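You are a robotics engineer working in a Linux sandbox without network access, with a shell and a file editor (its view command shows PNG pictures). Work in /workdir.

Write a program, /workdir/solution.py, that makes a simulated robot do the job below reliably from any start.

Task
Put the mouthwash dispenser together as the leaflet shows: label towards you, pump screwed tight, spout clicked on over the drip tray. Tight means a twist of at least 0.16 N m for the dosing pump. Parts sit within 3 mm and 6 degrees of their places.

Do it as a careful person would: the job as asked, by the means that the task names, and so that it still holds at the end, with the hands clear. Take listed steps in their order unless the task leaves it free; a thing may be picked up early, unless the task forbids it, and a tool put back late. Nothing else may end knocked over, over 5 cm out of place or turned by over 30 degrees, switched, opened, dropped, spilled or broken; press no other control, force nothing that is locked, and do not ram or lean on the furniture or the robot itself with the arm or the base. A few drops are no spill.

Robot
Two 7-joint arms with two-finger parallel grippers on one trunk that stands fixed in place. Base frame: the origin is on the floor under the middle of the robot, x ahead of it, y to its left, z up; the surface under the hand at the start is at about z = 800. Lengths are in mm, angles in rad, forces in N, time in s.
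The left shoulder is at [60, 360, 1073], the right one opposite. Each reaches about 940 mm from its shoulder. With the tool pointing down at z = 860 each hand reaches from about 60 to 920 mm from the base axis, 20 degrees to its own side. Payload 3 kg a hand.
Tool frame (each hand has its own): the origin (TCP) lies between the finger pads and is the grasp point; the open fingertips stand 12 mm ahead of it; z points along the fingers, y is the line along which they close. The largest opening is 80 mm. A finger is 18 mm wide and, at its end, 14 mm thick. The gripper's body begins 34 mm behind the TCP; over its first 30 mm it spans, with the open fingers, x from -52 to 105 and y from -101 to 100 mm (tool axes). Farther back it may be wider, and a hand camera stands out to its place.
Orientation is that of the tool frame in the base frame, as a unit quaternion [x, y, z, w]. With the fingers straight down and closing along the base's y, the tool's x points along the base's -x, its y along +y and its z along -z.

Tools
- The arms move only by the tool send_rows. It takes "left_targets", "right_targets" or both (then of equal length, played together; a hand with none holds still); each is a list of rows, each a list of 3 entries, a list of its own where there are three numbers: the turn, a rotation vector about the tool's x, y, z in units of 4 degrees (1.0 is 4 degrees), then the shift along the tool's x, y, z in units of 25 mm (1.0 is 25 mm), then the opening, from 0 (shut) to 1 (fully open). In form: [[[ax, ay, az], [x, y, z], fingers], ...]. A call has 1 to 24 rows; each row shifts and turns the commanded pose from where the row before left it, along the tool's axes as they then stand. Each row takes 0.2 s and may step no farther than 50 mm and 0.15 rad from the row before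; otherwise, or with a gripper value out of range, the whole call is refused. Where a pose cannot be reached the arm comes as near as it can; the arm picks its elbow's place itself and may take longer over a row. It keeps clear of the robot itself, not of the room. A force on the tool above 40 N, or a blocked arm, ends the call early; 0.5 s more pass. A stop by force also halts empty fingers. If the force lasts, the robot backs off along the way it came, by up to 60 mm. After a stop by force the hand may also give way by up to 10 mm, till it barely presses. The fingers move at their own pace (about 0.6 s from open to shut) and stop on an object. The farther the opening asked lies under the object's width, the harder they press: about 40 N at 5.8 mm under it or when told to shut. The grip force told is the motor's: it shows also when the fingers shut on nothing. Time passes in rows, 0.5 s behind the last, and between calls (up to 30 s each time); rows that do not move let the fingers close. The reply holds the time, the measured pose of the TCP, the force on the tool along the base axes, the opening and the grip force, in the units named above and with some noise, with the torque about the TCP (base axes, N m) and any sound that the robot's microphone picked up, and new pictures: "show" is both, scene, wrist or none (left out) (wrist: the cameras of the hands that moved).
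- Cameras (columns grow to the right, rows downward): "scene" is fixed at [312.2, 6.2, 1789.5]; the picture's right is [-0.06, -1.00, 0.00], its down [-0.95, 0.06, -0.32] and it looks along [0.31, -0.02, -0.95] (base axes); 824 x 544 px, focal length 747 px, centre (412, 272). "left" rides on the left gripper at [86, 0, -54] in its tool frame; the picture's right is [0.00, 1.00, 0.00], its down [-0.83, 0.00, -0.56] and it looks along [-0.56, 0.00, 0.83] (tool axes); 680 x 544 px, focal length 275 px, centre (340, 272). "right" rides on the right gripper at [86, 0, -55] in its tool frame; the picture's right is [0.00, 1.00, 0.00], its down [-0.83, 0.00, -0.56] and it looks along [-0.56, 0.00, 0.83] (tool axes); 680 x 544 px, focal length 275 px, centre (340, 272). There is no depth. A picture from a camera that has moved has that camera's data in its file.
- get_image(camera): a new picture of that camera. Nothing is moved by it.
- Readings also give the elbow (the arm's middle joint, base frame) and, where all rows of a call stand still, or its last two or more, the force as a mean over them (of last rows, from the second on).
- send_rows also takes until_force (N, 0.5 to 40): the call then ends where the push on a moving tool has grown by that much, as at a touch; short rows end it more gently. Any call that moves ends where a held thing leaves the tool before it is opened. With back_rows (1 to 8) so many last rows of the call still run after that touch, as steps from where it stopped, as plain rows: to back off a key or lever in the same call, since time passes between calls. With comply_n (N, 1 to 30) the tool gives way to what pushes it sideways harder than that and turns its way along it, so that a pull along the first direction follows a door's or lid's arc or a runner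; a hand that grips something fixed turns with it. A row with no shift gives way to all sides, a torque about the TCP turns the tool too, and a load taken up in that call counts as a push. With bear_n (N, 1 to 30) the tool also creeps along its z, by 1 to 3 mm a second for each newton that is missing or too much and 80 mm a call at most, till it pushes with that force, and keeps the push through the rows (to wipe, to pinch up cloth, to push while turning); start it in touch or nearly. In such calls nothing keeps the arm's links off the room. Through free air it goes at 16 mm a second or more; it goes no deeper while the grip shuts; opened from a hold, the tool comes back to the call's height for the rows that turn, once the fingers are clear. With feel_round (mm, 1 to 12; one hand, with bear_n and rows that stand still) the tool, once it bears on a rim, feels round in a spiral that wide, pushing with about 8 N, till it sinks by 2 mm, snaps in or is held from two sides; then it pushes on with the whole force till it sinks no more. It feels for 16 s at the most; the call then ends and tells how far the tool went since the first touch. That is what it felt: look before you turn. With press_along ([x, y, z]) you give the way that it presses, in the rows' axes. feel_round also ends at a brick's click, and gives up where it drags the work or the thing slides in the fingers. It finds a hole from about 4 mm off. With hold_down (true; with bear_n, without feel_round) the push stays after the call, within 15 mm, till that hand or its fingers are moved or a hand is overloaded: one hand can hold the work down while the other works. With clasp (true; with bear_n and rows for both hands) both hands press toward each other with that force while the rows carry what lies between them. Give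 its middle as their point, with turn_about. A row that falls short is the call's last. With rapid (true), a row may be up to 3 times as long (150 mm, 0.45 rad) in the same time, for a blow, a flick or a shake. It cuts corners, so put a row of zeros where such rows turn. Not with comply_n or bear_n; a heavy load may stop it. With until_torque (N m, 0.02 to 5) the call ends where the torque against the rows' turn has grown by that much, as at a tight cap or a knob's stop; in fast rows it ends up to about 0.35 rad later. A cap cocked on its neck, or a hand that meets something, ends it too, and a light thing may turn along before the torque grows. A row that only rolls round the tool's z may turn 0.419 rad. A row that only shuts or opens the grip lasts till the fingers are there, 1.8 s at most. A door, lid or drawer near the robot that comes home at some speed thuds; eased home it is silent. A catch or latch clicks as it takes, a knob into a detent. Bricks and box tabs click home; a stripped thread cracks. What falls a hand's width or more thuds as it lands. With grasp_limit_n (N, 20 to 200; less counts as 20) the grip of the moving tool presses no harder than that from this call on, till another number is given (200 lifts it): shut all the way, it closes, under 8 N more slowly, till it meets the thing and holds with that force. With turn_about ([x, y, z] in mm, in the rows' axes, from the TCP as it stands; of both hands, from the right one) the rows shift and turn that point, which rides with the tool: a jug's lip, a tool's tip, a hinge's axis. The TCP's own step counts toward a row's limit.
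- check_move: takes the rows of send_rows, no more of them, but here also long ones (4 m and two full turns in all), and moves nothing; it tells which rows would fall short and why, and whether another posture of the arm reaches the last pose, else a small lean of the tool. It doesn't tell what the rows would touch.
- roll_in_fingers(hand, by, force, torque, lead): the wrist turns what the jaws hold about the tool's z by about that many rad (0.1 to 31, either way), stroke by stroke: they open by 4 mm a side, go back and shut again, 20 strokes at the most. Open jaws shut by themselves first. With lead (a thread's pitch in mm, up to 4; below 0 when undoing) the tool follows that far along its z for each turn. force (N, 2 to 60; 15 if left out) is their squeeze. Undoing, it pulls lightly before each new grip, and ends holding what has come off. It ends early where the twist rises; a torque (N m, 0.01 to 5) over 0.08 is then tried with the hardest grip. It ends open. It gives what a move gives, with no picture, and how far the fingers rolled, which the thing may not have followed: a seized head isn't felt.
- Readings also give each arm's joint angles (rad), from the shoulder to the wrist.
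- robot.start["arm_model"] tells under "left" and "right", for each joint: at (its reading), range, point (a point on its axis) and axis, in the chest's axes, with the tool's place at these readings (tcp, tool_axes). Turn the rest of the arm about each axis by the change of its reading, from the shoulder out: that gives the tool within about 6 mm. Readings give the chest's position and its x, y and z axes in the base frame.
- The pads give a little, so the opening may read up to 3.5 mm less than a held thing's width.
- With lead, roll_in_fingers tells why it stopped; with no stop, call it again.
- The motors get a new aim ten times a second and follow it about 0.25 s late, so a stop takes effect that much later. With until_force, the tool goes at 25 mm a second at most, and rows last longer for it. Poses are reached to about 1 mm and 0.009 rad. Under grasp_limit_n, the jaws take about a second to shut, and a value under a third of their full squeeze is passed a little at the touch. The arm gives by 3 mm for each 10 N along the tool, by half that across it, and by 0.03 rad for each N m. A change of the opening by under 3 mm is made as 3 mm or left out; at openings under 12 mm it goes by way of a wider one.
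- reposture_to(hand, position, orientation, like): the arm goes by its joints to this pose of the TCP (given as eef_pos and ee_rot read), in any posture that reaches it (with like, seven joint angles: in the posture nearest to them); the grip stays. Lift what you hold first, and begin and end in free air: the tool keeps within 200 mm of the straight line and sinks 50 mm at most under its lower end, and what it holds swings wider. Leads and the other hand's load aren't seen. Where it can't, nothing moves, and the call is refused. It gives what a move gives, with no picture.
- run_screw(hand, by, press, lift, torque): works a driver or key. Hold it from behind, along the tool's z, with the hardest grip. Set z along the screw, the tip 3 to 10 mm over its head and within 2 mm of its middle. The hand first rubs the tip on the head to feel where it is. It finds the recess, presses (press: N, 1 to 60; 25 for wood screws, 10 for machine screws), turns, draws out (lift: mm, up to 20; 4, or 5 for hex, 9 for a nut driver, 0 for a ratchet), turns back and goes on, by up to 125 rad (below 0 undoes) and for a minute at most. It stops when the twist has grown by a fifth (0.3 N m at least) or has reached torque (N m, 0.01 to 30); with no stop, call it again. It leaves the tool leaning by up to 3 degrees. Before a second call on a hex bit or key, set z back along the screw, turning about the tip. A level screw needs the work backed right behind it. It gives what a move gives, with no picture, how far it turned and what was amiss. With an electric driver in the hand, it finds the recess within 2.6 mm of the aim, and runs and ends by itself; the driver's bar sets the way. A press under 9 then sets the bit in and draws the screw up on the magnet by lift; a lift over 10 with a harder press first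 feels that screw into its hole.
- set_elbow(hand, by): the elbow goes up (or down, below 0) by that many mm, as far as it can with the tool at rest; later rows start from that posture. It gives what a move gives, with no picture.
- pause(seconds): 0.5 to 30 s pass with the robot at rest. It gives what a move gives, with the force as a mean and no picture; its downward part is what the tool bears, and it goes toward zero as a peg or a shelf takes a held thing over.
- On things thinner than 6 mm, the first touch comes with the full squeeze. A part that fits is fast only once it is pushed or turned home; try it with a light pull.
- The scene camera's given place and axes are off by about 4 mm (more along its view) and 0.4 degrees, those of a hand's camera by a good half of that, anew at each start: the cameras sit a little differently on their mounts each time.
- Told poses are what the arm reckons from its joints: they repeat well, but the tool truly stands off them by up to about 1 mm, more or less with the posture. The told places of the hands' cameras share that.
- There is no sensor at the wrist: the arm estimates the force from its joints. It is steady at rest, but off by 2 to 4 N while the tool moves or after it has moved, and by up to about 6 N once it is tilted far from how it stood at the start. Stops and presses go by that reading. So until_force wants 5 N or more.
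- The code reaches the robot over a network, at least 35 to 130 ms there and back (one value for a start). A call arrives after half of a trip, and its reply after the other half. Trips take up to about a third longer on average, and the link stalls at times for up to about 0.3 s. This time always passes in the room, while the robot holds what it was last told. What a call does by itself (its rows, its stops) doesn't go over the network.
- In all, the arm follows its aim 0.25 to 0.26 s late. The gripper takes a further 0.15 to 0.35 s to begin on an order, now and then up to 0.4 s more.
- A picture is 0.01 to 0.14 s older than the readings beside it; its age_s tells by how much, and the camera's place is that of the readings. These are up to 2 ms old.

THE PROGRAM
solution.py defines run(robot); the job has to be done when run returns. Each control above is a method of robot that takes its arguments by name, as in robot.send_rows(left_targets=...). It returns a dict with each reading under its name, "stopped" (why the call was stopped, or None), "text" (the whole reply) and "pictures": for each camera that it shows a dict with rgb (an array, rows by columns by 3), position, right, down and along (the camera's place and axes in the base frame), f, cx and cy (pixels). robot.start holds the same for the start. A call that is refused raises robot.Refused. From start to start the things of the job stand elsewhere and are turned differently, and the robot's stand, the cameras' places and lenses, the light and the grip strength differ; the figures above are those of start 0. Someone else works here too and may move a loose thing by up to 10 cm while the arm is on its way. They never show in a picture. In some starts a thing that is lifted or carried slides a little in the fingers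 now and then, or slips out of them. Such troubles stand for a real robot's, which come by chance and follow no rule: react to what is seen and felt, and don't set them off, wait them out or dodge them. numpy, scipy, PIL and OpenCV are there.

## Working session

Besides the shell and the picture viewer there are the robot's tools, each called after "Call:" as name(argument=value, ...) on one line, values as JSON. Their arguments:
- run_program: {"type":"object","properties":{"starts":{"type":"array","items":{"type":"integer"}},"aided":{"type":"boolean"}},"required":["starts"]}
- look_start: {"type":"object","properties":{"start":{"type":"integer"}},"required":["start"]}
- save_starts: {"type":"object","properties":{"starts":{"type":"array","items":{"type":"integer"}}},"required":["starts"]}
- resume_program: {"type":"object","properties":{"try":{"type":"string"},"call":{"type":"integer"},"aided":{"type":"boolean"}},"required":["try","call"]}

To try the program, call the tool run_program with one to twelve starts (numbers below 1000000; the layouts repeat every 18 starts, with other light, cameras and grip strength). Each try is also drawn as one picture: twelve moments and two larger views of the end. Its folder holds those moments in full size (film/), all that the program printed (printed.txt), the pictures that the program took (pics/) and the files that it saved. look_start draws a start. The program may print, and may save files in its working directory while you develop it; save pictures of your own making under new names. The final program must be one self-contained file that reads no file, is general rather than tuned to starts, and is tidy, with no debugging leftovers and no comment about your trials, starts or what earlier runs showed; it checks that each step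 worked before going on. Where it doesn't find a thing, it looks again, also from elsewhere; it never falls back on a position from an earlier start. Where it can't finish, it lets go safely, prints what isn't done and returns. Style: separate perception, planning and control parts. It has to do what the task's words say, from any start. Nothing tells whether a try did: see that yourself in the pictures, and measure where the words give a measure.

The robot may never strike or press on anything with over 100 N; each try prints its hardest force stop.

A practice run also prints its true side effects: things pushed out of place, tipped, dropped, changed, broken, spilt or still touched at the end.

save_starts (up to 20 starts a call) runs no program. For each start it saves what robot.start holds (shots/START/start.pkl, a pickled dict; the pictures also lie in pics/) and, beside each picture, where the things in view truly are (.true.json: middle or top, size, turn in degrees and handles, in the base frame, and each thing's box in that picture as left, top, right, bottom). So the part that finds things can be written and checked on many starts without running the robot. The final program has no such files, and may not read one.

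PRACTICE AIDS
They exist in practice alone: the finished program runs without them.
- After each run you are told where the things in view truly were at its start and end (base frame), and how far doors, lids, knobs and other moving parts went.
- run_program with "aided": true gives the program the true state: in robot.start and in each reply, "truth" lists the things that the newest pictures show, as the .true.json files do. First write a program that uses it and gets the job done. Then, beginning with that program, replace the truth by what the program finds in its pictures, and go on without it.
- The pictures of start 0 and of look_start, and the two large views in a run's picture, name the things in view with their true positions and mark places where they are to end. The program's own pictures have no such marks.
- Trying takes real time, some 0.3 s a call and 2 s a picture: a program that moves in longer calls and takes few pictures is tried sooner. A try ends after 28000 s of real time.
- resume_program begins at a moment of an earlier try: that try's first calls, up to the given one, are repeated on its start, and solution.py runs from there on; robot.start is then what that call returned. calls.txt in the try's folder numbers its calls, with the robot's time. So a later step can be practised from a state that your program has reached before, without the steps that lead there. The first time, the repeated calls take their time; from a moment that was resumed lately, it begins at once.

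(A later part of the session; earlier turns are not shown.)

Call:
run_program(starts=[108,109,110,111,112,113,114,115,116,117,118,119])

```text
start 108: the program ran to its end; ended at 490 s after 247 calls; force stops 0; side effects: none; picture: runs/028_start108/film.png
truly, at the start (base frame, mm): drip tray middle [736.0, 72.0, 820.0], turned 88.0 degrees; drip grate middle [592.0, -91.0, 825.0], turned 58.0 degrees; square mouthwash bottle middle [633.0, 174.0, 865.0], turned -119.0 degrees; dosing pump middle [752.0, -249.0, 819.0], turned -96.0 degrees; pump spout middle [726.0, 211.0, 818.0], turned 50.0 degrees; dispenser stand middle [600.0, 40.0, 830.0], turned -90.0 degrees; grey work board middle [640.0, 40.0, 857.0], turned -90.0 degrees; cleaning check card middle [630.0, -440.0, 800.0], turned -88.0 degrees; dispenser leaflet middle [883.0, 40.0, 933.0], turned -90.0 degrees; check stamp middle [800.0, -360.0, 834.0], turned -90.0 degrees; measuring jug middle [870.0, 370.0, 872.0], turned 140.0 degrees
truly, at the end (base frame, mm): drip tray middle [600.0, 4.0, 834.0], turned 0.0 degrees; drip grate middle [601.0, 4.0, 849.0], turned -90.0 degrees; square mouthwash bottle middle [600.0, 76.0, 879.0], turned -89.0 degrees; dosing pump middle [600.0, 76.0, 896.0], turned 106.0 degrees; pump spout middle [599.0, 49.0, 959.0], turned -91.0 degrees; cleaning check card middle [630.0, -440.0, 800.0], turned -88.0 degrees; mug middle [700.0, 570.0, 847.0], turned 0.0 degrees
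truly, parts that move: ink pad lid turns from 0 (shut) to 180 (open) degrees: 180 at the start, 180 to 180 on the way, 180 at the end
The dispenser is put together.

start 109: the program ran to its end; ended at 464 s after 222 calls; force stops 0; side effects: none; picture: runs/028_start109/film.png
truly, at the start (base frame, mm): drip tray middle [667.0, 124.0, 820.0], turned -80.0 degrees; drip grate middle [740.0, -255.0, 820.0], turned 80.0 degrees; square mouthwash bottle middle [557.0, 12.0, 865.0], turned 168.0 degrees; dosing pump middle [523.0, -307.0, 817.0], turned -110.0 degrees; pump spout middle [710.0, -44.0, 818.0], turned -157.0 degrees; glass cleaner spray trigger middle [863.0, 365.0, 1025.0], turned to -0.0 degrees (shut 0.0, open 20.0); measuring jug middle [870.0, 220.0, 872.0], turned 140.0 degrees; dispenser stand middle [600.0, -110.0, 830.0], turned -90.0 degrees; bathroom cleaner spray trigger middle [823.0, 485.0, 1025.0], turned to -0.0 degrees (shut 0.0, open 20.0); glass cleaner spray middle [900.0, 365.0, 935.0], turned 0.0 degrees; mug middle [700.0, 420.0, 847.0], turned 0.0 degrees; grey work board middle [640.0, -110.0, 857.0], turned -90.0 degrees; dispenser leaflet middle [883.0, -110.0, 933.0], turned -90.0 degrees
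truly, at the end (base frame, mm): drip tray middle [601.0, -145.0, 834.0], turned -180.0 degrees; drip grate middle [600.0, -145.0, 849.0], turned -90.0 degrees; square mouthwash bottle middle [600.0, -73.0, 879.0], turned -90.0 degrees; dosing pump middle [600.0, -73.0, 896.0], turned 16.0 degrees; pump spout middle [600.0, -101.0, 959.0], turned -90.0 degrees; mug middle [700.0, 420.0, 847.0], turned 0.0 degrees; cleaning check card middle [630.0, -590.0, 800.0], turned -88.0 degrees
truly, parts that move: glass cleaner spray trigger turns from 0 (shut) to 20 (open) degrees: -0 at the start, -0 to -0 on the way, -0 at the end; bathroom cleaner spray trigger turns from 0 (shut) to 20 (open) degrees: -0 at the start, -0 to -0 on the way, -0 at the end
The dispenser is put together.

start 110: the program ran to its end; ended at 500 s after 240 calls; force stops 0; side effects: none; picture: runs/028_start110/film.png
truly, at the start (base frame, mm): drip tray middle [779.0, 208.0, 820.0], turned -75.0 degrees; drip grate middle [755.0, 112.0, 820.0], turned 91.0 degrees; square mouthwash bottle middle [744.0, -152.0, 865.0], turned -91.0 degrees; dosing pump middle [787.0, -268.0, 822.0], turned -22.0 degrees; pump spout middle [841.0, -236.0, 818.0], turned -90.0 degrees; dispenser stand middle [700.0, -10.0, 830.0], turned -90.0 degrees; grey work board middle [740.0, -10.0, 857.0], turned -90.0 degrees; cleaning check card middle [730.0, -490.0, 800.0], turned -88.0 degrees; check stamp middle [900.0, -410.0, 834.0], turned -90.0 degrees
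truly, at the end (base frame, mm): drip tray middle [700.0, -45.0, 834.0], turned 180.0 degrees; drip grate middle [700.0, -46.0, 849.0], turned -90.0 degrees; square mouthwash bottle middle [701.0, 26.0, 879.0], turned -90.0 degrees; dosing pump middle [701.0, 26.0, 896.0], turned -62.0 degrees; pump spout middle [701.0, -2.0, 959.0], turned -90.0 degrees
truly, parts that move: ink pad lid turns from 0 (shut) to 180 (open) degrees: 180 at the start, 180 to 180 on the way, 180 at the end
Setback: the right hand was stopped: stopped in row 12 (right hand): the held thing left the tool; the commanded pose is now the measured one.
Setback: the spout slipped out of the jaws.
The dispenser is put together.

start 111: the program ran to its end; ended at 455 s after 221 calls; force stops 0; side effects: none; picture: runs/028_start111/film.png
truly, at the start (base frame, mm): drip tray middle [594.0, 336.0, 818.0], turned -140.0 degrees; drip grate middle [618.0, 137.0, 820.0], turned 178.0 degrees; square mouthwash bottle middle [795.0, 184.0, 865.0], turned 49.0 degrees; dosing pump middle [620.0, -6.0, 822.0], turned -96.0 degrees; pump spout middle [797.0, 311.0, 818.0], turned 41.0 degrees; dispenser stand middle [700.0, 90.0, 830.0], turned -90.0 degrees; grey work board middle [740.0, 90.0, 857.0], turned -90.0 degrees; cleaning check card middle [730.0, -390.0, 800.0], turned -88.0 degrees; check stamp middle [900.0, -310.0, 834.0], turned -90.0 degrees; mug middle [800.0, 620.0, 847.0], turned 0.0 degrees; new toilet roll middle [1010.0, -220.0, 857.0], turned 0.0 degrees; dispenser leaflet middle [983.0, 90.0, 933.0], turned -90.0 degrees
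truly, at the end (base frame, mm): drip tray middle [700.0, 54.0, 834.0], turned 90.0 degrees; drip grate middle [700.0, 54.0, 849.0], turned -90.0 degrees; square mouthwash bottle middle [701.0, 126.0, 879.0], turned -90.0 degrees; dosing pump middle [701.0, 126.0, 896.0], turned 119.0 degrees; pump spout middle [701.0, 98.0, 959.0], turned -90.0 degrees
truly, parts that move: glass cleaner spray trigger turns from 0 (shut) to 20 (open) degrees: -0 at the start, -0 to -0 on the way, -0 at the end
The dispenser is put together.

start 112: the program ran to its end; ended at 424 s after 220 calls; force stops 0; side effects: none; picture: runs/028_start112/film.png
truly, at the start (base frame, mm): drip tray middle [693.0, 236.0, 819.0], turned 146.0 degrees; drip grate middle [673.0, -267.0, 825.0], turned 27.0 degrees; square mouthwash bottle middle [783.0, 47.0, 865.0], turned -95.0 degrees; dosing pump middle [620.0, -176.0, 822.0], turned -97.0 degrees; pump spout middle [666.0, 92.0, 818.0], turned 173.0 degrees; mug middle [800.0, 470.0, 847.0], turned 0.0 degrees; glass cleaner spray trigger middle [963.0, 415.0, 1025.0], turned to -0.0 degrees (shut 0.0, open 20.0); bathroom cleaner spray trigger middle [923.0, 535.0, 1025.0], turned to -0.0 degrees (shut 0.0, open 20.0); measuring jug middle [970.0, 270.0, 872.0], turned 140.0 degrees; dispenser stand middle [700.0, -60.0, 830.0], turned -90.0 degrees; glass cleaner spray middle [1000.0, 415.0, 935.0], turned 0.0 degrees; grey work board middle [740.0, -60.0, 857.0], turned -90.0 degrees
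truly, at the end (base frame, mm): drip tray middle [700.0, -95.0, 834.0], turned 0.0 degrees; drip grate middle [700.0, -96.0, 849.0], turned -90.0 degrees; square mouthwash bottle middle [701.0, -25.0, 879.0], turned -90.0 degrees; dosing pump middle [701.0, -25.0, 896.0], turned -90.0 degrees; pump spout middle [701.0, -52.0, 959.0], turned -90.0 degrees
truly, parts that move: glass cleaner spray trigger turns from 0 (shut) to 20 (open) degrees: -0 at the start, -0 to -0 on the way, -0 at the end; bathroom cleaner spray trigger turns from 0 (shut) to 20 (open) degrees: -0 at the start, -0 to -0 on the way, -0 at the end
The dispenser is put together.

start 113: the program ran to its end; ended at 445 s after 224 calls; force stops 0; side effects: none; picture: runs/028_start113/film.png
truly, at the start (base frame, mm): drip tray middle [571.0, 136.0, 820.0], turned 108.0 degrees; drip grate middle [681.0, 79.0, 820.0], turned 65.0 degrees; square mouthwash bottle middle [739.0, 165.0, 865.0], turned 75.0 degrees; dosing pump middle [671.0, -174.0, 822.0], turned 177.0 degrees; pump spout middle [561.0, -151.0, 812.0], turned -60.0 degrees; dispenser stand middle [650.0, -60.0, 830.0], turned -90.0 degrees; grey work board middle [690.0, -60.0, 857.0], turned -90.0 degrees; glass cleaner spray trigger middle [913.0, 415.0, 1025.0], turned to -0.0 degrees (shut 0.0, open 20.0)
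truly, at the end (base frame, mm): drip tray middle [650.0, -97.0, 834.0], turned 0.0 degrees; drip grate middle [650.0, -96.0, 849.0], turned -90.0 degrees; square mouthwash bottle middle [650.0, -24.0, 879.0], turned -89.0 degrees; dosing pump middle [650.0, -24.0, 896.0], turned -179.0 degrees; pump spout middle [650.0, -51.0, 959.0], turned -91.0 degrees; mug middle [750.0, 470.0, 847.0], turned 0.0 degrees; cleaning check card middle [680.0, -540.0, 800.0], turned -88.0 degrees
truly, parts that move: glass cleaner spray trigger turns from 0 (shut) to 20 (open) degrees: -0 at the start, -0 to -0 on the way, -0 at the end; second drawer unit drawer slides from 0 (shut) to 535 (open) mm: 0 at the start, 0 to 0 on the way, 0 at the end; bathroom cleaner spray trigger turns from 0 (shut) to 20 (open) degrees: -0 at the start, -0 to -0 on the way, -0 at the end; left cupboard door turns from 0 (shut) to 108 (open) degrees: 0 at the start, 0 to 0 on the way, 0 at the end
The dispenser is put together.

start 114: the program ran to its end; ended at 532 s after 266 calls; force stops 0; side effects: none; picture: runs/028_start114/film.png
truly, at the start (base frame, mm): drip tray middle [451.0, -46.0, 819.0], turned -91.0 degrees; drip grate middle [690.0, -206.0, 820.0], turned 77.0 degrees; square mouthwash bottle middle [658.0, 37.0, 865.0], turned -32.0 degrees; dosing pump middle [565.0, -316.0, 822.0], turned 174.0 degrees; pump spout middle [681.0, -306.0, 818.0], turned 127.0 degrees; dispenser stand middle [550.0, -60.0, 830.0], turned -90.0 degrees; grey work board middle [590.0, -60.0, 857.0], turned -90.0 degrees; measuring jug middle [820.0, 270.0, 872.0], turned 140.0 degrees; dispenser leaflet middle [833.0, -60.0, 933.0], turned -90.0 degrees; glass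 cleaner spray trigger middle [813.0, 415.0, 1025.0], turned to -0.0 degrees (shut 0.0, open 20.0); check stamp middle [750.0, -460.0, 834.0], turned -90.0 degrees; cleaning check card middle [580.0, -540.0, 800.0], turned -88.0 degrees; new toilet roll middle [860.0, -370.0, 857.0], turned 0.0 degrees; mug middle [650.0, 470.0, 847.0], turned 0.0 degrees; glass cleaner spray middle [850.0, 415.0, 935.0], turned 0.0 degrees; night light middle [925.0, -560.0, 963.0], turned -90.0 degrees
truly, at the end (base frame, mm): drip tray middle [550.0, -95.0, 834.0], turned 90.0 degrees; drip grate middle [550.0, -95.0, 849.0], turned -90.0 degrees; square mouthwash bottle middle [550.0, -24.0, 879.0], turned -89.0 degrees; dosing pump middle [550.0, -24.0, 896.0], turned 46.0 degrees; pump spout middle [550.0, -51.0, 959.0], turned -90.0 degrees; mug middle [650.0, 470.0, 847.0], turned 0.0 degrees; cleaning check card middle [580.0, -540.0, 800.0], turned -88.0 degrees
truly, parts that move: glass cleaner spray trigger turns from 0 (shut) to 20 (open) degrees: -0 at the start, -0 to -0 on the way, -0 at the end; bathroom cleaner spray trigger turns from 0 (shut) to 20 (open) degrees: -0 at the start, -0 to -0 on the way, -0 at the end; ink pad lid turns from 0 (shut) to 180 (open) degrees: 180 at the start, 180 to 180 on the way, 180 at the end
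Setback: the tray is not where it was.
The dispenser is put together.

start 115: the program ran to its end; ended at 492 s after 251 calls; force stops 0; side effects: none; picture: runs/028_start115/film.png
truly, at the start (base frame, mm): drip tray middle [636.0, 155.0, 820.0], turned -176.0 degrees; drip grate middle [629.0, -224.0, 826.0], turned 69.0 degrees; square mouthwash bottle middle [841.0, 21.0, 865.0], turned 11.0 degrees; dosing pump middle [742.0, -269.0, 822.0], turned 93.0 degrees; pump spout middle [664.0, -314.0, 818.0], turned -168.0 degrees; dispenser stand middle [700.0, -60.0, 830.0], turned -90.0 degrees; grey work board middle [740.0, -60.0, 857.0], turned -90.0 degrees; cleaning check card middle [730.0, -540.0, 800.0], turned -88.0 degrees; measuring jug middle [970.0, 270.0, 872.0], turned 140.0 degrees; mug middle [800.0, 470.0, 847.0], turned 0.0 degrees; glass cleaner spray trigger middle [963.0, 415.0, 1025.0], turned to -0.0 degrees (shut 0.0, open 20.0); dispenser leaflet middle [983.0, -60.0, 933.0], turned -90.0 degrees; check stamp middle [900.0, -460.0, 834.0], turned -90.0 degrees
truly, at the end (base frame, mm): drip tray middle [700.0, -96.0, 834.0], turned -91.0 degrees; drip grate middle [700.0, -96.0, 849.0], turned -91.0 degrees; square mouthwash bottle middle [701.0, -25.0, 879.0], turned -90.0 degrees; dosing pump middle [701.0, -25.0, 896.0], turned -153.0 degrees; pump spout middle [701.0, -52.0, 959.0], turned -90.0 degrees
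truly, parts that move: glass cleaner spray trigger turns from 0 (shut) to 20 (open) degrees: -0 at the start, -0 to -0 on the way, -0 at the end; ink pad lid turns from 0 (shut) to 180 (open) degrees: 180 at the start, 180 to 180 on the way, 180 at the end
The dispenser is put together.

start 116: the program ran to its end; ended at 610 s after 298 calls; force stops 1, the hardest at 40 N; side effects: none; picture: runs/028_start116/film.png
truly, at the start (base frame, mm): drip tray middle [647.0, 129.0, 820.0], turned -122.0 degrees; drip grate middle [698.0, -142.0, 825.0], turned 15.0 degrees; square mouthwash bottle middle [752.0, 120.0, 865.0], turned -72.0 degrees; dosing pump middle [623.0, -148.0, 822.0], turned 74.0 degrees; pump spout middle [829.0, 96.0, 818.0], turned 81.0 degrees; dispenser stand middle [700.0, -10.0, 830.0], turned -90.0 degrees; cleaning check card middle [730.0, -490.0, 800.0], turned -88.0 degrees; grey work board middle [740.0, -10.0, 857.0], turned -90.0 degrees; check stamp middle [900.0, -410.0, 834.0], turned -90.0 degrees
truly, at the end (base frame, mm): drip tray middle [700.0, -46.0, 834.0], turned 180.0 degrees; drip grate middle [701.0, -46.0, 849.0], turned -90.0 degrees; square mouthwash bottle middle [701.0, 26.0, 879.0], turned -90.0 degrees; dosing pump middle [701.0, 26.0, 896.0], turned -179.0 degrees; pump spout middle [701.0, -2.0, 959.0], turned -90.0 degrees
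truly, parts that move: glass cleaner spray trigger turns from 0 (shut) to 20 (open) degrees: -0 at the start, -0 to -0 on the way, -0 at the end
Setback: the left hand was stopped: stopped in row 4 (left hand): the held thing left the tool; the commanded pose is now the measured one.
Setback: the bottle slipped out of the jaws.
Setback: the right hand was stopped: stopped in row 4 (right hand): the force on the tool passed its limit at 40 N (the readings are from after the stop); the commanded pose is now the measured one.
Setback: the pump slipped out of the jaws.
The dispenser is put together.

start 117: the program ran to its end; ended at 508 s after 231 calls; force stops 0; side effects: none; picture: runs/028_start117/film.png
truly, at the start (base frame, mm): drip tray middle [551.0, 195.0, 819.0], turned -16.0 degrees; drip grate middle [636.0, -97.0, 825.0], turned 94.0 degrees; square mouthwash bottle middle [771.0, 81.0, 865.0], turned 3.0 degrees; dosing pump middle [688.0, -208.0, 822.0], turned -21.0 degrees; pump spout middle [701.0, 209.0, 818.0], turned -150.0 degrees; dispenser stand middle [650.0, 40.0, 830.0], turned -90.0 degrees; cleaning check card middle [680.0, -440.0, 800.0], turned -88.0 degrees; grey work board middle [690.0, 40.0, 857.0], turned -90.0 degrees; check stamp middle [850.0, -360.0, 834.0], turned -90.0 degrees
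truly, at the end (base frame, mm): drip tray middle [650.0, 4.0, 834.0], turned 90.0 degrees; drip grate middle [650.0, 4.0, 849.0], turned -90.0 degrees; square mouthwash bottle middle [650.0, 76.0, 879.0], turned -90.0 degrees; dosing pump middle [650.0, 76.0, 896.0], turned 180.0 degrees; pump spout middle [649.0, 49.0, 959.0], turned -91.0 degrees; cleaning check card middle [680.0, -440.0, 800.0], turned -88.0 degrees
truly, parts that move: glass cleaner spray trigger turns from 0 (shut) to 20 (open) degrees: -0 at the start, -0 to -0 on the way, -0 at the end; ink pad lid turns from 0 (shut) to 180 (open) degrees: 180 at the start, 180 to 180 on the way, 180 at the end
The dispenser is put together.

start 118: the program ran to its end; ended at 514 s after 244 calls; force stops 0; side effects: none; picture: runs/028_start118/film.png
truly, at the start (base frame, mm): drip tray middle [797.0, 264.0, 820.0], turned 107.0 degrees; drip grate middle [599.0, 87.0, 819.0], turned 65.0 degrees; square mouthwash bottle middle [829.0, 163.0, 865.0], turned 125.0 degrees; dosing pump middle [680.0, -167.0, 826.0], turned 85.0 degrees; pump spout middle [772.0, -38.0, 818.0], turned 179.0 degrees; dispenser stand middle [700.0, 90.0, 830.0], turned -90.0 degrees; grey work board middle [740.0, 90.0, 857.0], turned -90.0 degrees
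truly, at the end (base frame, mm): drip tray middle [699.0, 53.0, 834.0], turned 90.0 degrees; drip grate middle [699.0, 53.0, 849.0], turned -90.0 degrees; square mouthwash bottle middle [700.0, 126.0, 879.0], turned -89.0 degrees; dosing pump middle [700.0, 126.0, 896.0], turned -163.0 degrees; pump spout middle [700.0, 98.0, 959.0], turned -90.0 degrees
truly, parts that move: glass cleaner spray trigger turns from 0 (shut) to 20 (open) degrees: -0 at the start, -0 to -0 on the way, -0 at the end; ink pad lid turns from 0 (shut) to 180 (open) degrees: 180 at the start, 180 to 180 on the way, 180 at the end
The dispenser is put together.

start 119: the program ran to its end; ended at 526 s after 249 calls; force stops 0; side effects: none; picture: runs/028_start119/film.png
truly, at the start (base frame, mm): drip tray middle [580.0, 185.0, 819.0], turned 131.0 degrees; drip grate middle [779.0, -14.0, 820.0], turned 99.0 degrees; square mouthwash bottle middle [632.0, 17.0, 865.0], turned -151.0 degrees; dosing pump middle [801.0, -89.0, 826.0], turned -137.0 degrees; pump spout middle [675.0, -280.0, 818.0], turned 124.0 degrees; dispenser stand middle [650.0, -110.0, 830.0], turned -90.0 degrees; grey work board middle [690.0, -110.0, 857.0], turned -90.0 degrees; mug middle [750.0, 420.0, 847.0], turned 0.0 degrees
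truly, at the end (base frame, mm): drip tray middle [650.0, -145.0, 834.0], turned 0.0 degrees; drip grate middle [650.0, -145.0, 849.0], turned -90.0 degrees; square mouthwash bottle middle [650.0, -74.0, 879.0], turned -89.0 degrees; dosing pump middle [650.0, -74.0, 896.0], turned -180.0 degrees; pump spout middle [650.0, -102.0, 959.0], turned -90.0 degrees; mug middle [750.0, 420.0, 847.0], turned 0.0 degrees
truly, parts that move: bathroom cleaner spray trigger turns from 0 (shut) to 20 (open) degrees: -0 at the start, -0 to -0 on the way, -0 at the end; second drawer unit drawer slides from 0 (shut) to 535 (open) mm: 0 at the start, 0 to 0 on the way, 0 at the end; ink pad lid turns from 0 (shut) to 180 (open) degrees: 180 at the start, 180 to 180 on the way, 180 at the end
The dispenser is put together.
```

View /workdir/runs/028_start116/film.png

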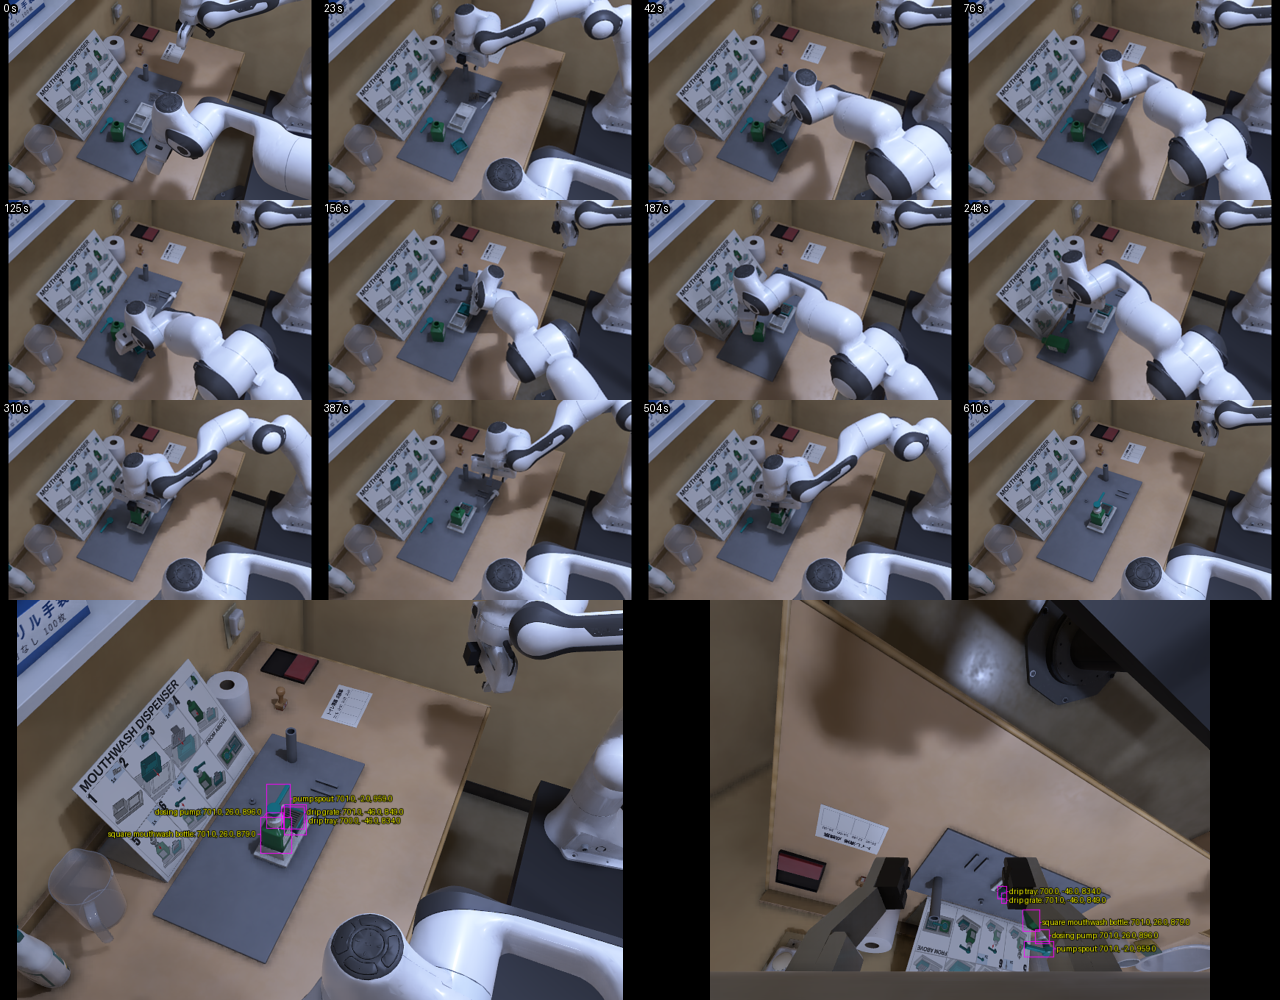

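```bash
cd /workdir; ls runs/028_start116 runs/028_start116/film | head -40; grep -n -i -E "40 N|limit|left the tool|roll" runs/028_start116/calls.txt | cut -c1-260; head -3 runs/028_start116/calls.txt | cut -c1-200
```

```text
runs/028_start116:
calls.txt
film
film.png
pics
printed.txt
solution.py

runs/028_start116/film:
00_0s.png
01_23s.png
02_42s.png
03_76s.png
04_125s.png
05_156s.png
06_187s.png
07_248s.png
08_310s.png
09_387s.png
10_504s.png
11_610s.png
234:234 503.9 s roll_in_fingers
1 1.3 s send_rows
2 1.4 s check_move
3 3.6 s send_rows
```

```bash
cd /workdir; md5sum solution.py; wc solution.py; ls runs | grep '^028'; ls runs/028_start116; ls runs/028_start116/film; ls runs/028_start116/pics | tail -8; for d in runs/028_start*; do echo "== $d"; cat $d/printed.txt | head -20; done
```

```text
f4ca563f6a78340f4781f3a794997118  solution.py
  2234  13599 112636 solution.py
028_start108
028_start109
028_start110
028_start111
028_start112
028_start113
028_start114
028_start115
028_start116
028_start117
028_start118
028_start119
calls.txt
film
film.png
pics
printed.txt
solution.py
00_0s.png
01_23s.png
02_42s.png
03_76s.png
04_125s.png
05_156s.png
06_187s.png
07_248s.png
08_310s.png
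09_387s.png
10_504s.png
11_610s.png
323_left.json
323_left.png
327_left.json
327_left.png
332_left.json
332_left.png
336_left.json
336_left.png
== runs/028_start108
The dispenser is put together.
== runs/028_start109
The dispenser is put together.
== runs/028_start110
Setback: the right hand was stopped: stopped in row 12 (right hand): the held thing left the tool; the commanded pose is now the measured one.
Setback: the spout slipped out of the jaws.
The dispenser is put together.
== runs/028_start111
The dispenser is put together.
== runs/028_start112
The dispenser is put together.
== runs/028_start113
The dispenser is put together.
== runs/028_start114
Setback: the tray is not where it was.
The dispenser is put together.
== runs/028_start115
The dispenser is put together.
== runs/028_start116
Setback: the left hand was stopped: stopped in row 4 (left hand): the held thing left the tool; the commanded pose is now the measured one.
Setback: the bottle slipped out of the jaws.
Setback: the right hand was stopped: stopped in row 4 (right hand): the force on the tool passed its limit at 40 N (the readings are from after the stop); the commanded pose is now the measured one.
Setback: the pump slipped out of the jaws.
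The dispenser is put together.
== runs/028_start117
The dispenser is put together.
== runs/028_start118
The dispenser is put together.
== runs/028_start119
The dispenser is put together.
```

```bash
cd /workdir; cat runs/028_start116/calls.txt | awk 'NR>=120 && NR<=260' | cut -c1-200
```

```text
120 219.9 s check_move
121 223.3 s send_rows
122 224.1 s send_rows
123 248.1 s send_rows
124 248.2 s check_move
125 250.6 s send_rows
126 251.4 s send_rows
127 253.1 s check_move
128 257.1 s send_rows
129 257.9 s send_rows
130 260.1 s send_rows
131 260.9 s send_rows
132 262.3 s send_rows
133 263.3 s send_rows
134 264.2 s send_rows
135 266.4 s send_rows
136 268.2 s send_rows
137 269.6 s send_rows
138 270.4 s send_rows
139 272.5 s check_move
140 277.7 s send_rows
141 278.5 s send_rows
142 279.0 s check_move
143 284.0 s send_rows
144 285.6 s send_rows
145 286.6 s send_rows
146 287.6 s send_rows
147 289.8 s send_rows
148 291.5 s send_rows
149 292.7 s send_rows
150 294.5 s send_rows
151 295.3 s send_rows
152 296.1 s check_move
153 299.9 s send_rows
154 302.0 s reposture_to
155 302.1 s check_move
156 307.5 s send_rows
157 310.5 s send_rows
158 311.3 s send_rows
159 313.5 s send_rows
160 314.5 s send_rows
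161 315.5 s send_rows
162 316.3 s send_rows
163 318.6 s send_rows
164 319.4 s send_rows
165 321.6 s send_rows
166 322.6 s send_rows
167 323.6 s send_rows
168 327.3 s send_rows
169 328.9 s send_rows
170 330.7 s send_rows
171 331.5 s send_rows
172 332.9 s check_move
173 338.3 s send_rows
174 341.1 s send_rows
175 341.9 s send_rows
176 344.0 s send_rows
177 344.8 s send_rows
178 346.1 s send_rows
179 347.1 s send_rows
180 348.1 s send_rows
181 350.1 s send_rows
182 351.3 s send_rows
183 353.8 s send_rows
184 354.7 s send_rows
185 355.9 s send_rows
186 357.6 s send_rows
187 359.1 s send_rows
188 359.2 s check_move
189 364.6 s send_rows
190 366.4 s send_rows
191 367.2 s send_rows
192 368.6 s send_rows
193 368.7 s check_move
194 372.1 s send_rows
195 372.9 s send_rows
196 374.3 s send_rows
197 374.4 s check_move
198 377.8 s send_rows
199 378.6 s send_rows
200 386.6 s check_move
201 389.0 s send_rows
202 389.8 s send_rows
203 391.6 s send_rows
204 392.4 s send_rows
205 393.6 s send_rows
206 394.6 s send_rows
207 395.6 s send_rows
208 397.6 s send_rows
209 399.5 s send_rows
210 400.9 s send_rows
211 401.8 s send_rows
212 402.1 s check_move
213 407.4 s send_rows
214 408.1 s send_rows
215 409.9 s send_rows
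216 410.9 s send_rows
217 411.9 s send_rows
218 415.3 s send_rows
219 416.2 s send_rows
220 418.3 s send_rows
221 419.3 s send_rows
222 420.3 s send_rows
223 424.5 s send_rows
224 425.5 s send_rows
225 427.3 s send_rows
226 428.1 s send_rows
227 429.6 s check_move
228 433.8 s send_rows
229 434.6 s send_rows
230 437.0 s send_rows
231 438.0 s send_rows
232 439.0 s send_rows
233 441.2 s send_rows
234 503.9 s roll_in_fingers
235 505.1 s send_rows
236 507.1 s send_rows
237 507.9 s send_rows
238 509.9 s check_move
239 514.0 s send_rows
240 514.2 s check_move
241 518.8 s send_rows
242 519.6 s send_rows
243 522.1 s send_rows
244 522.9 s send_rows
245 524.4 s send_rows
246 525.4 s send_rows
247 526.4 s send_rows
248 528.4 s send_rows
249 529.5 s send_rows
250 531.0 s send_rows
251 531.8 s send_rows
252 532.4 s check_move
253 537.8 s send_rows
254 542.0 s send_rows
255 542.8 s send_rows
256 545.2 s send_rows
257 546.2 s send_rows
258 547.2 s send_rows
259 548.0 s send_rows
260 550.6 s send_rows
```

```bash
cd /workdir; cat src/f_control.py
```

```text
# ======================================================================================
# Control: one hand's moves, grip and looks
# ======================================================================================

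TURN_UNIT, SHIFT_UNIT, MOST_ROWS = 4 * DEG, 25.0, 24
TOUCH = 6.0               # N
STIFFNESS = 1.6           # N for each mm that the hand is told to go into something


class Setback(Exception):
    """A step didn't work out. The scene is looked at again and the step is planned anew."""


class Hand:
    def __init__(self, robot, name):
        self.robot, self.name, self.reply = robot, name, robot.start
        self.arm = Arm(name, robot.start)
        self.lens = Lens(inverse(self.tool) @ camera_pose(robot.start["pictures"][name]))
        self.opening = FULL_OPENING
        self.emptied = False  # whether what the jaws held has left them since they were last worked
        self.snapped = False  # whether something has snapped since they took hold

    def reading(self, what):
        return np.array(self.reply[f"{self.name}_{what}"], float)

    @property
    def tool(self):
        return pose(self.reading("eef_pos"), Rotation.from_quat(self.reading("ee_rot")).as_matrix())

    @property
    def width(self):
        return float(self.reading("gripper_width"))

    @property
    def twist(self):
        """How far the upper arm is turned out of the plain posture."""
        return abs(self.reading("joint angles")[2])

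    @property
    def boxes(self):
        return HAND_BOXES + finger_boxes(max(self.width, self.opening))

    def call(self, control, **arguments):
        try:
            return getattr(self.robot, control)(**arguments)
        except self.robot.Refused as refusal:
            raise Setback(f"the robot refused a move: {refusal}") from None

    def rows(self, poses):
        steps = [inverse(A) @ B for A, B in zip([self.tool, *poses], poses)]
        return [[(turn_vector(step[:3, :3]) / TURN_UNIT).tolist(), (step[:3, 3] / SHIFT_UNIT).tolist(),
                 self.opening / FULL_OPENING] for step in steps]

    def send(self, poses, **options):
        """Plays one row for each pose; tells why the hand was stopped, or None."""
        rows = self.rows(poses)
        for first in range(0, len(rows), MOST_ROWS):
            self.reply = self.call("send_rows", **{f"{self.name}_targets": rows[first:first + MOST_ROWS]}, **options)
            self.snapped |= "snap" in str(self.reply.get("heard"))
            if self.reply["stopped"]:
                self.emptied |= "left the tool" in self.reply["stopped"]
                break
        return self.reply["stopped"]

    def reaches(self, poses):
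        """Whether the robot says that the hand can follow these poses."""
        sample = [poses[k] for k in np.unique(np.linspace(0, len(poses) - 1, MOST_ROWS).round().astype(int))]
        return "fall short" not in self.call("check_move", **{f"{self.name}_targets": self.rows(sample)})["text"]

    def path(self, legs, shift=ROW_SHIFT):
        """The poses of a route's rows, with a halt at the end of each leg."""
        poses = [self.tool]
        for goal, heading_change in legs:
            poses += [*sweep(poses[-1], goal, heading_change, shift), goal]
        return poses[1:]

    def follow(self, poses, may_correct=True):
        stopped = self.send(poses)
        if stopped:
            raise Setback(f"the {self.name} hand was stopped: {stopped}")
        distance, angle = apart(self.tool, poses[-1])
        if distance > 5 or angle > 3 * DEG:
            if not may_correct or distance > 15 or np.linalg.norm(self.reading("ft_force")) > 2 * TOUCH:
                raise Setback(f"the {self.name} hand fell short by {distance:.0f} mm")
            self.follow(self.path([(poses[-1], None)], 5.0), may_correct=False)

    def move(self, goal, shift=12.0):
        self.follow(self.path([(goal, None)], shift))

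    def settle(self, goal):
        """Makes up for what a move has left of the way."""
        for _ in range(3):
            distance, angle = apart(self.tool, goal)
            if distance < 0.25 and angle < 0.3 * DEG:
                break
            self.move(goal)

    def feel(self, goal, shift=4.0, force=TOUCH):
        """Moves slowly towards the goal till it touches something; an early touch has to be felt twice."""
        left = np.inf
        while self.send(self.path([(goal, None)], shift), until_force=force) and not self.emptied:
            left, before = apart(self.tool, goal)[0], left
            if left < 5 or left > before - 1.5:
                return True
        return False

    def feel_round(self, width):
        """Bears down and feels round in a spiral for the opening under what it holds."""
        down = self.tool[:3, :3].T @ -Z
        self.send([self.tool] * 2, bear_n=8, feel_round=width, press_along=down.tolist())
        self.relax()

    def press(self, most):
        """Pushes straight down, harder and harder, till something snaps."""
        pushed = 0.0
        while not self.snapped and self.reading("ft_force")[2] < most and pushed < 1.5 * most / STIFFNESS:
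            step = 2.5 if self.reading("ft_force")[2] < 12 else 1.2
            pushed += step
            if self.send([shifted(self.tool, -Z * step)] * 3):
                return
        self.relax()

    def relax(self):
        """Takes back a downward push."""
        self.send(self.path([(shifted(self.tool, Z * max(self.reading("ft_force")[2], 0) / STIFFNESS), None)], 5.0))

    def untwist(self):
        """Brings the arm back to its plain posture; the hand has to be in free air."""
        tool = self.tool
        with contextlib.suppress(Setback):
            self.reply = self.call("reposture_to", hand=self.name, position=tool[:3, 3].tolist(),
                                   orientation=Rotation.from_matrix(tool[:3, :3]).as_quat().tolist(),
                                   like=self.arm.solve(tool[None])[0][0].tolist())

    def screw(self, turns, torque):
        """Rolls what is between the jaws clockwise; tells whether the twist rose to the torque."""
        self.reply = self.call("roll_in_fingers", hand=self.name, by=turns * 2 * np.pi, force=15, torque=torque,
                               lead=THREAD_PITCH)
        self.opening = self.width
        return "torque asked for" in (self.reply["stopped"] or "")

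    def jaws(self, opening):
        self.opening = float(np.clip(opening, 0, FULL_OPENING))
        self.send([self.tool])
        self.emptied = False

    def view(self):
        view = View(self.reply["pictures"][self.name], self.reading("eef_pos"), self.width, self.lens)
        if self.lens.quality < 0.75 and self.width > FULL_OPENING - 1:
            self.lens.calibrate(view, self.width)
        return view

    def look(self):
        self.send([self.tool], show="wrist")
        return self.view()
```

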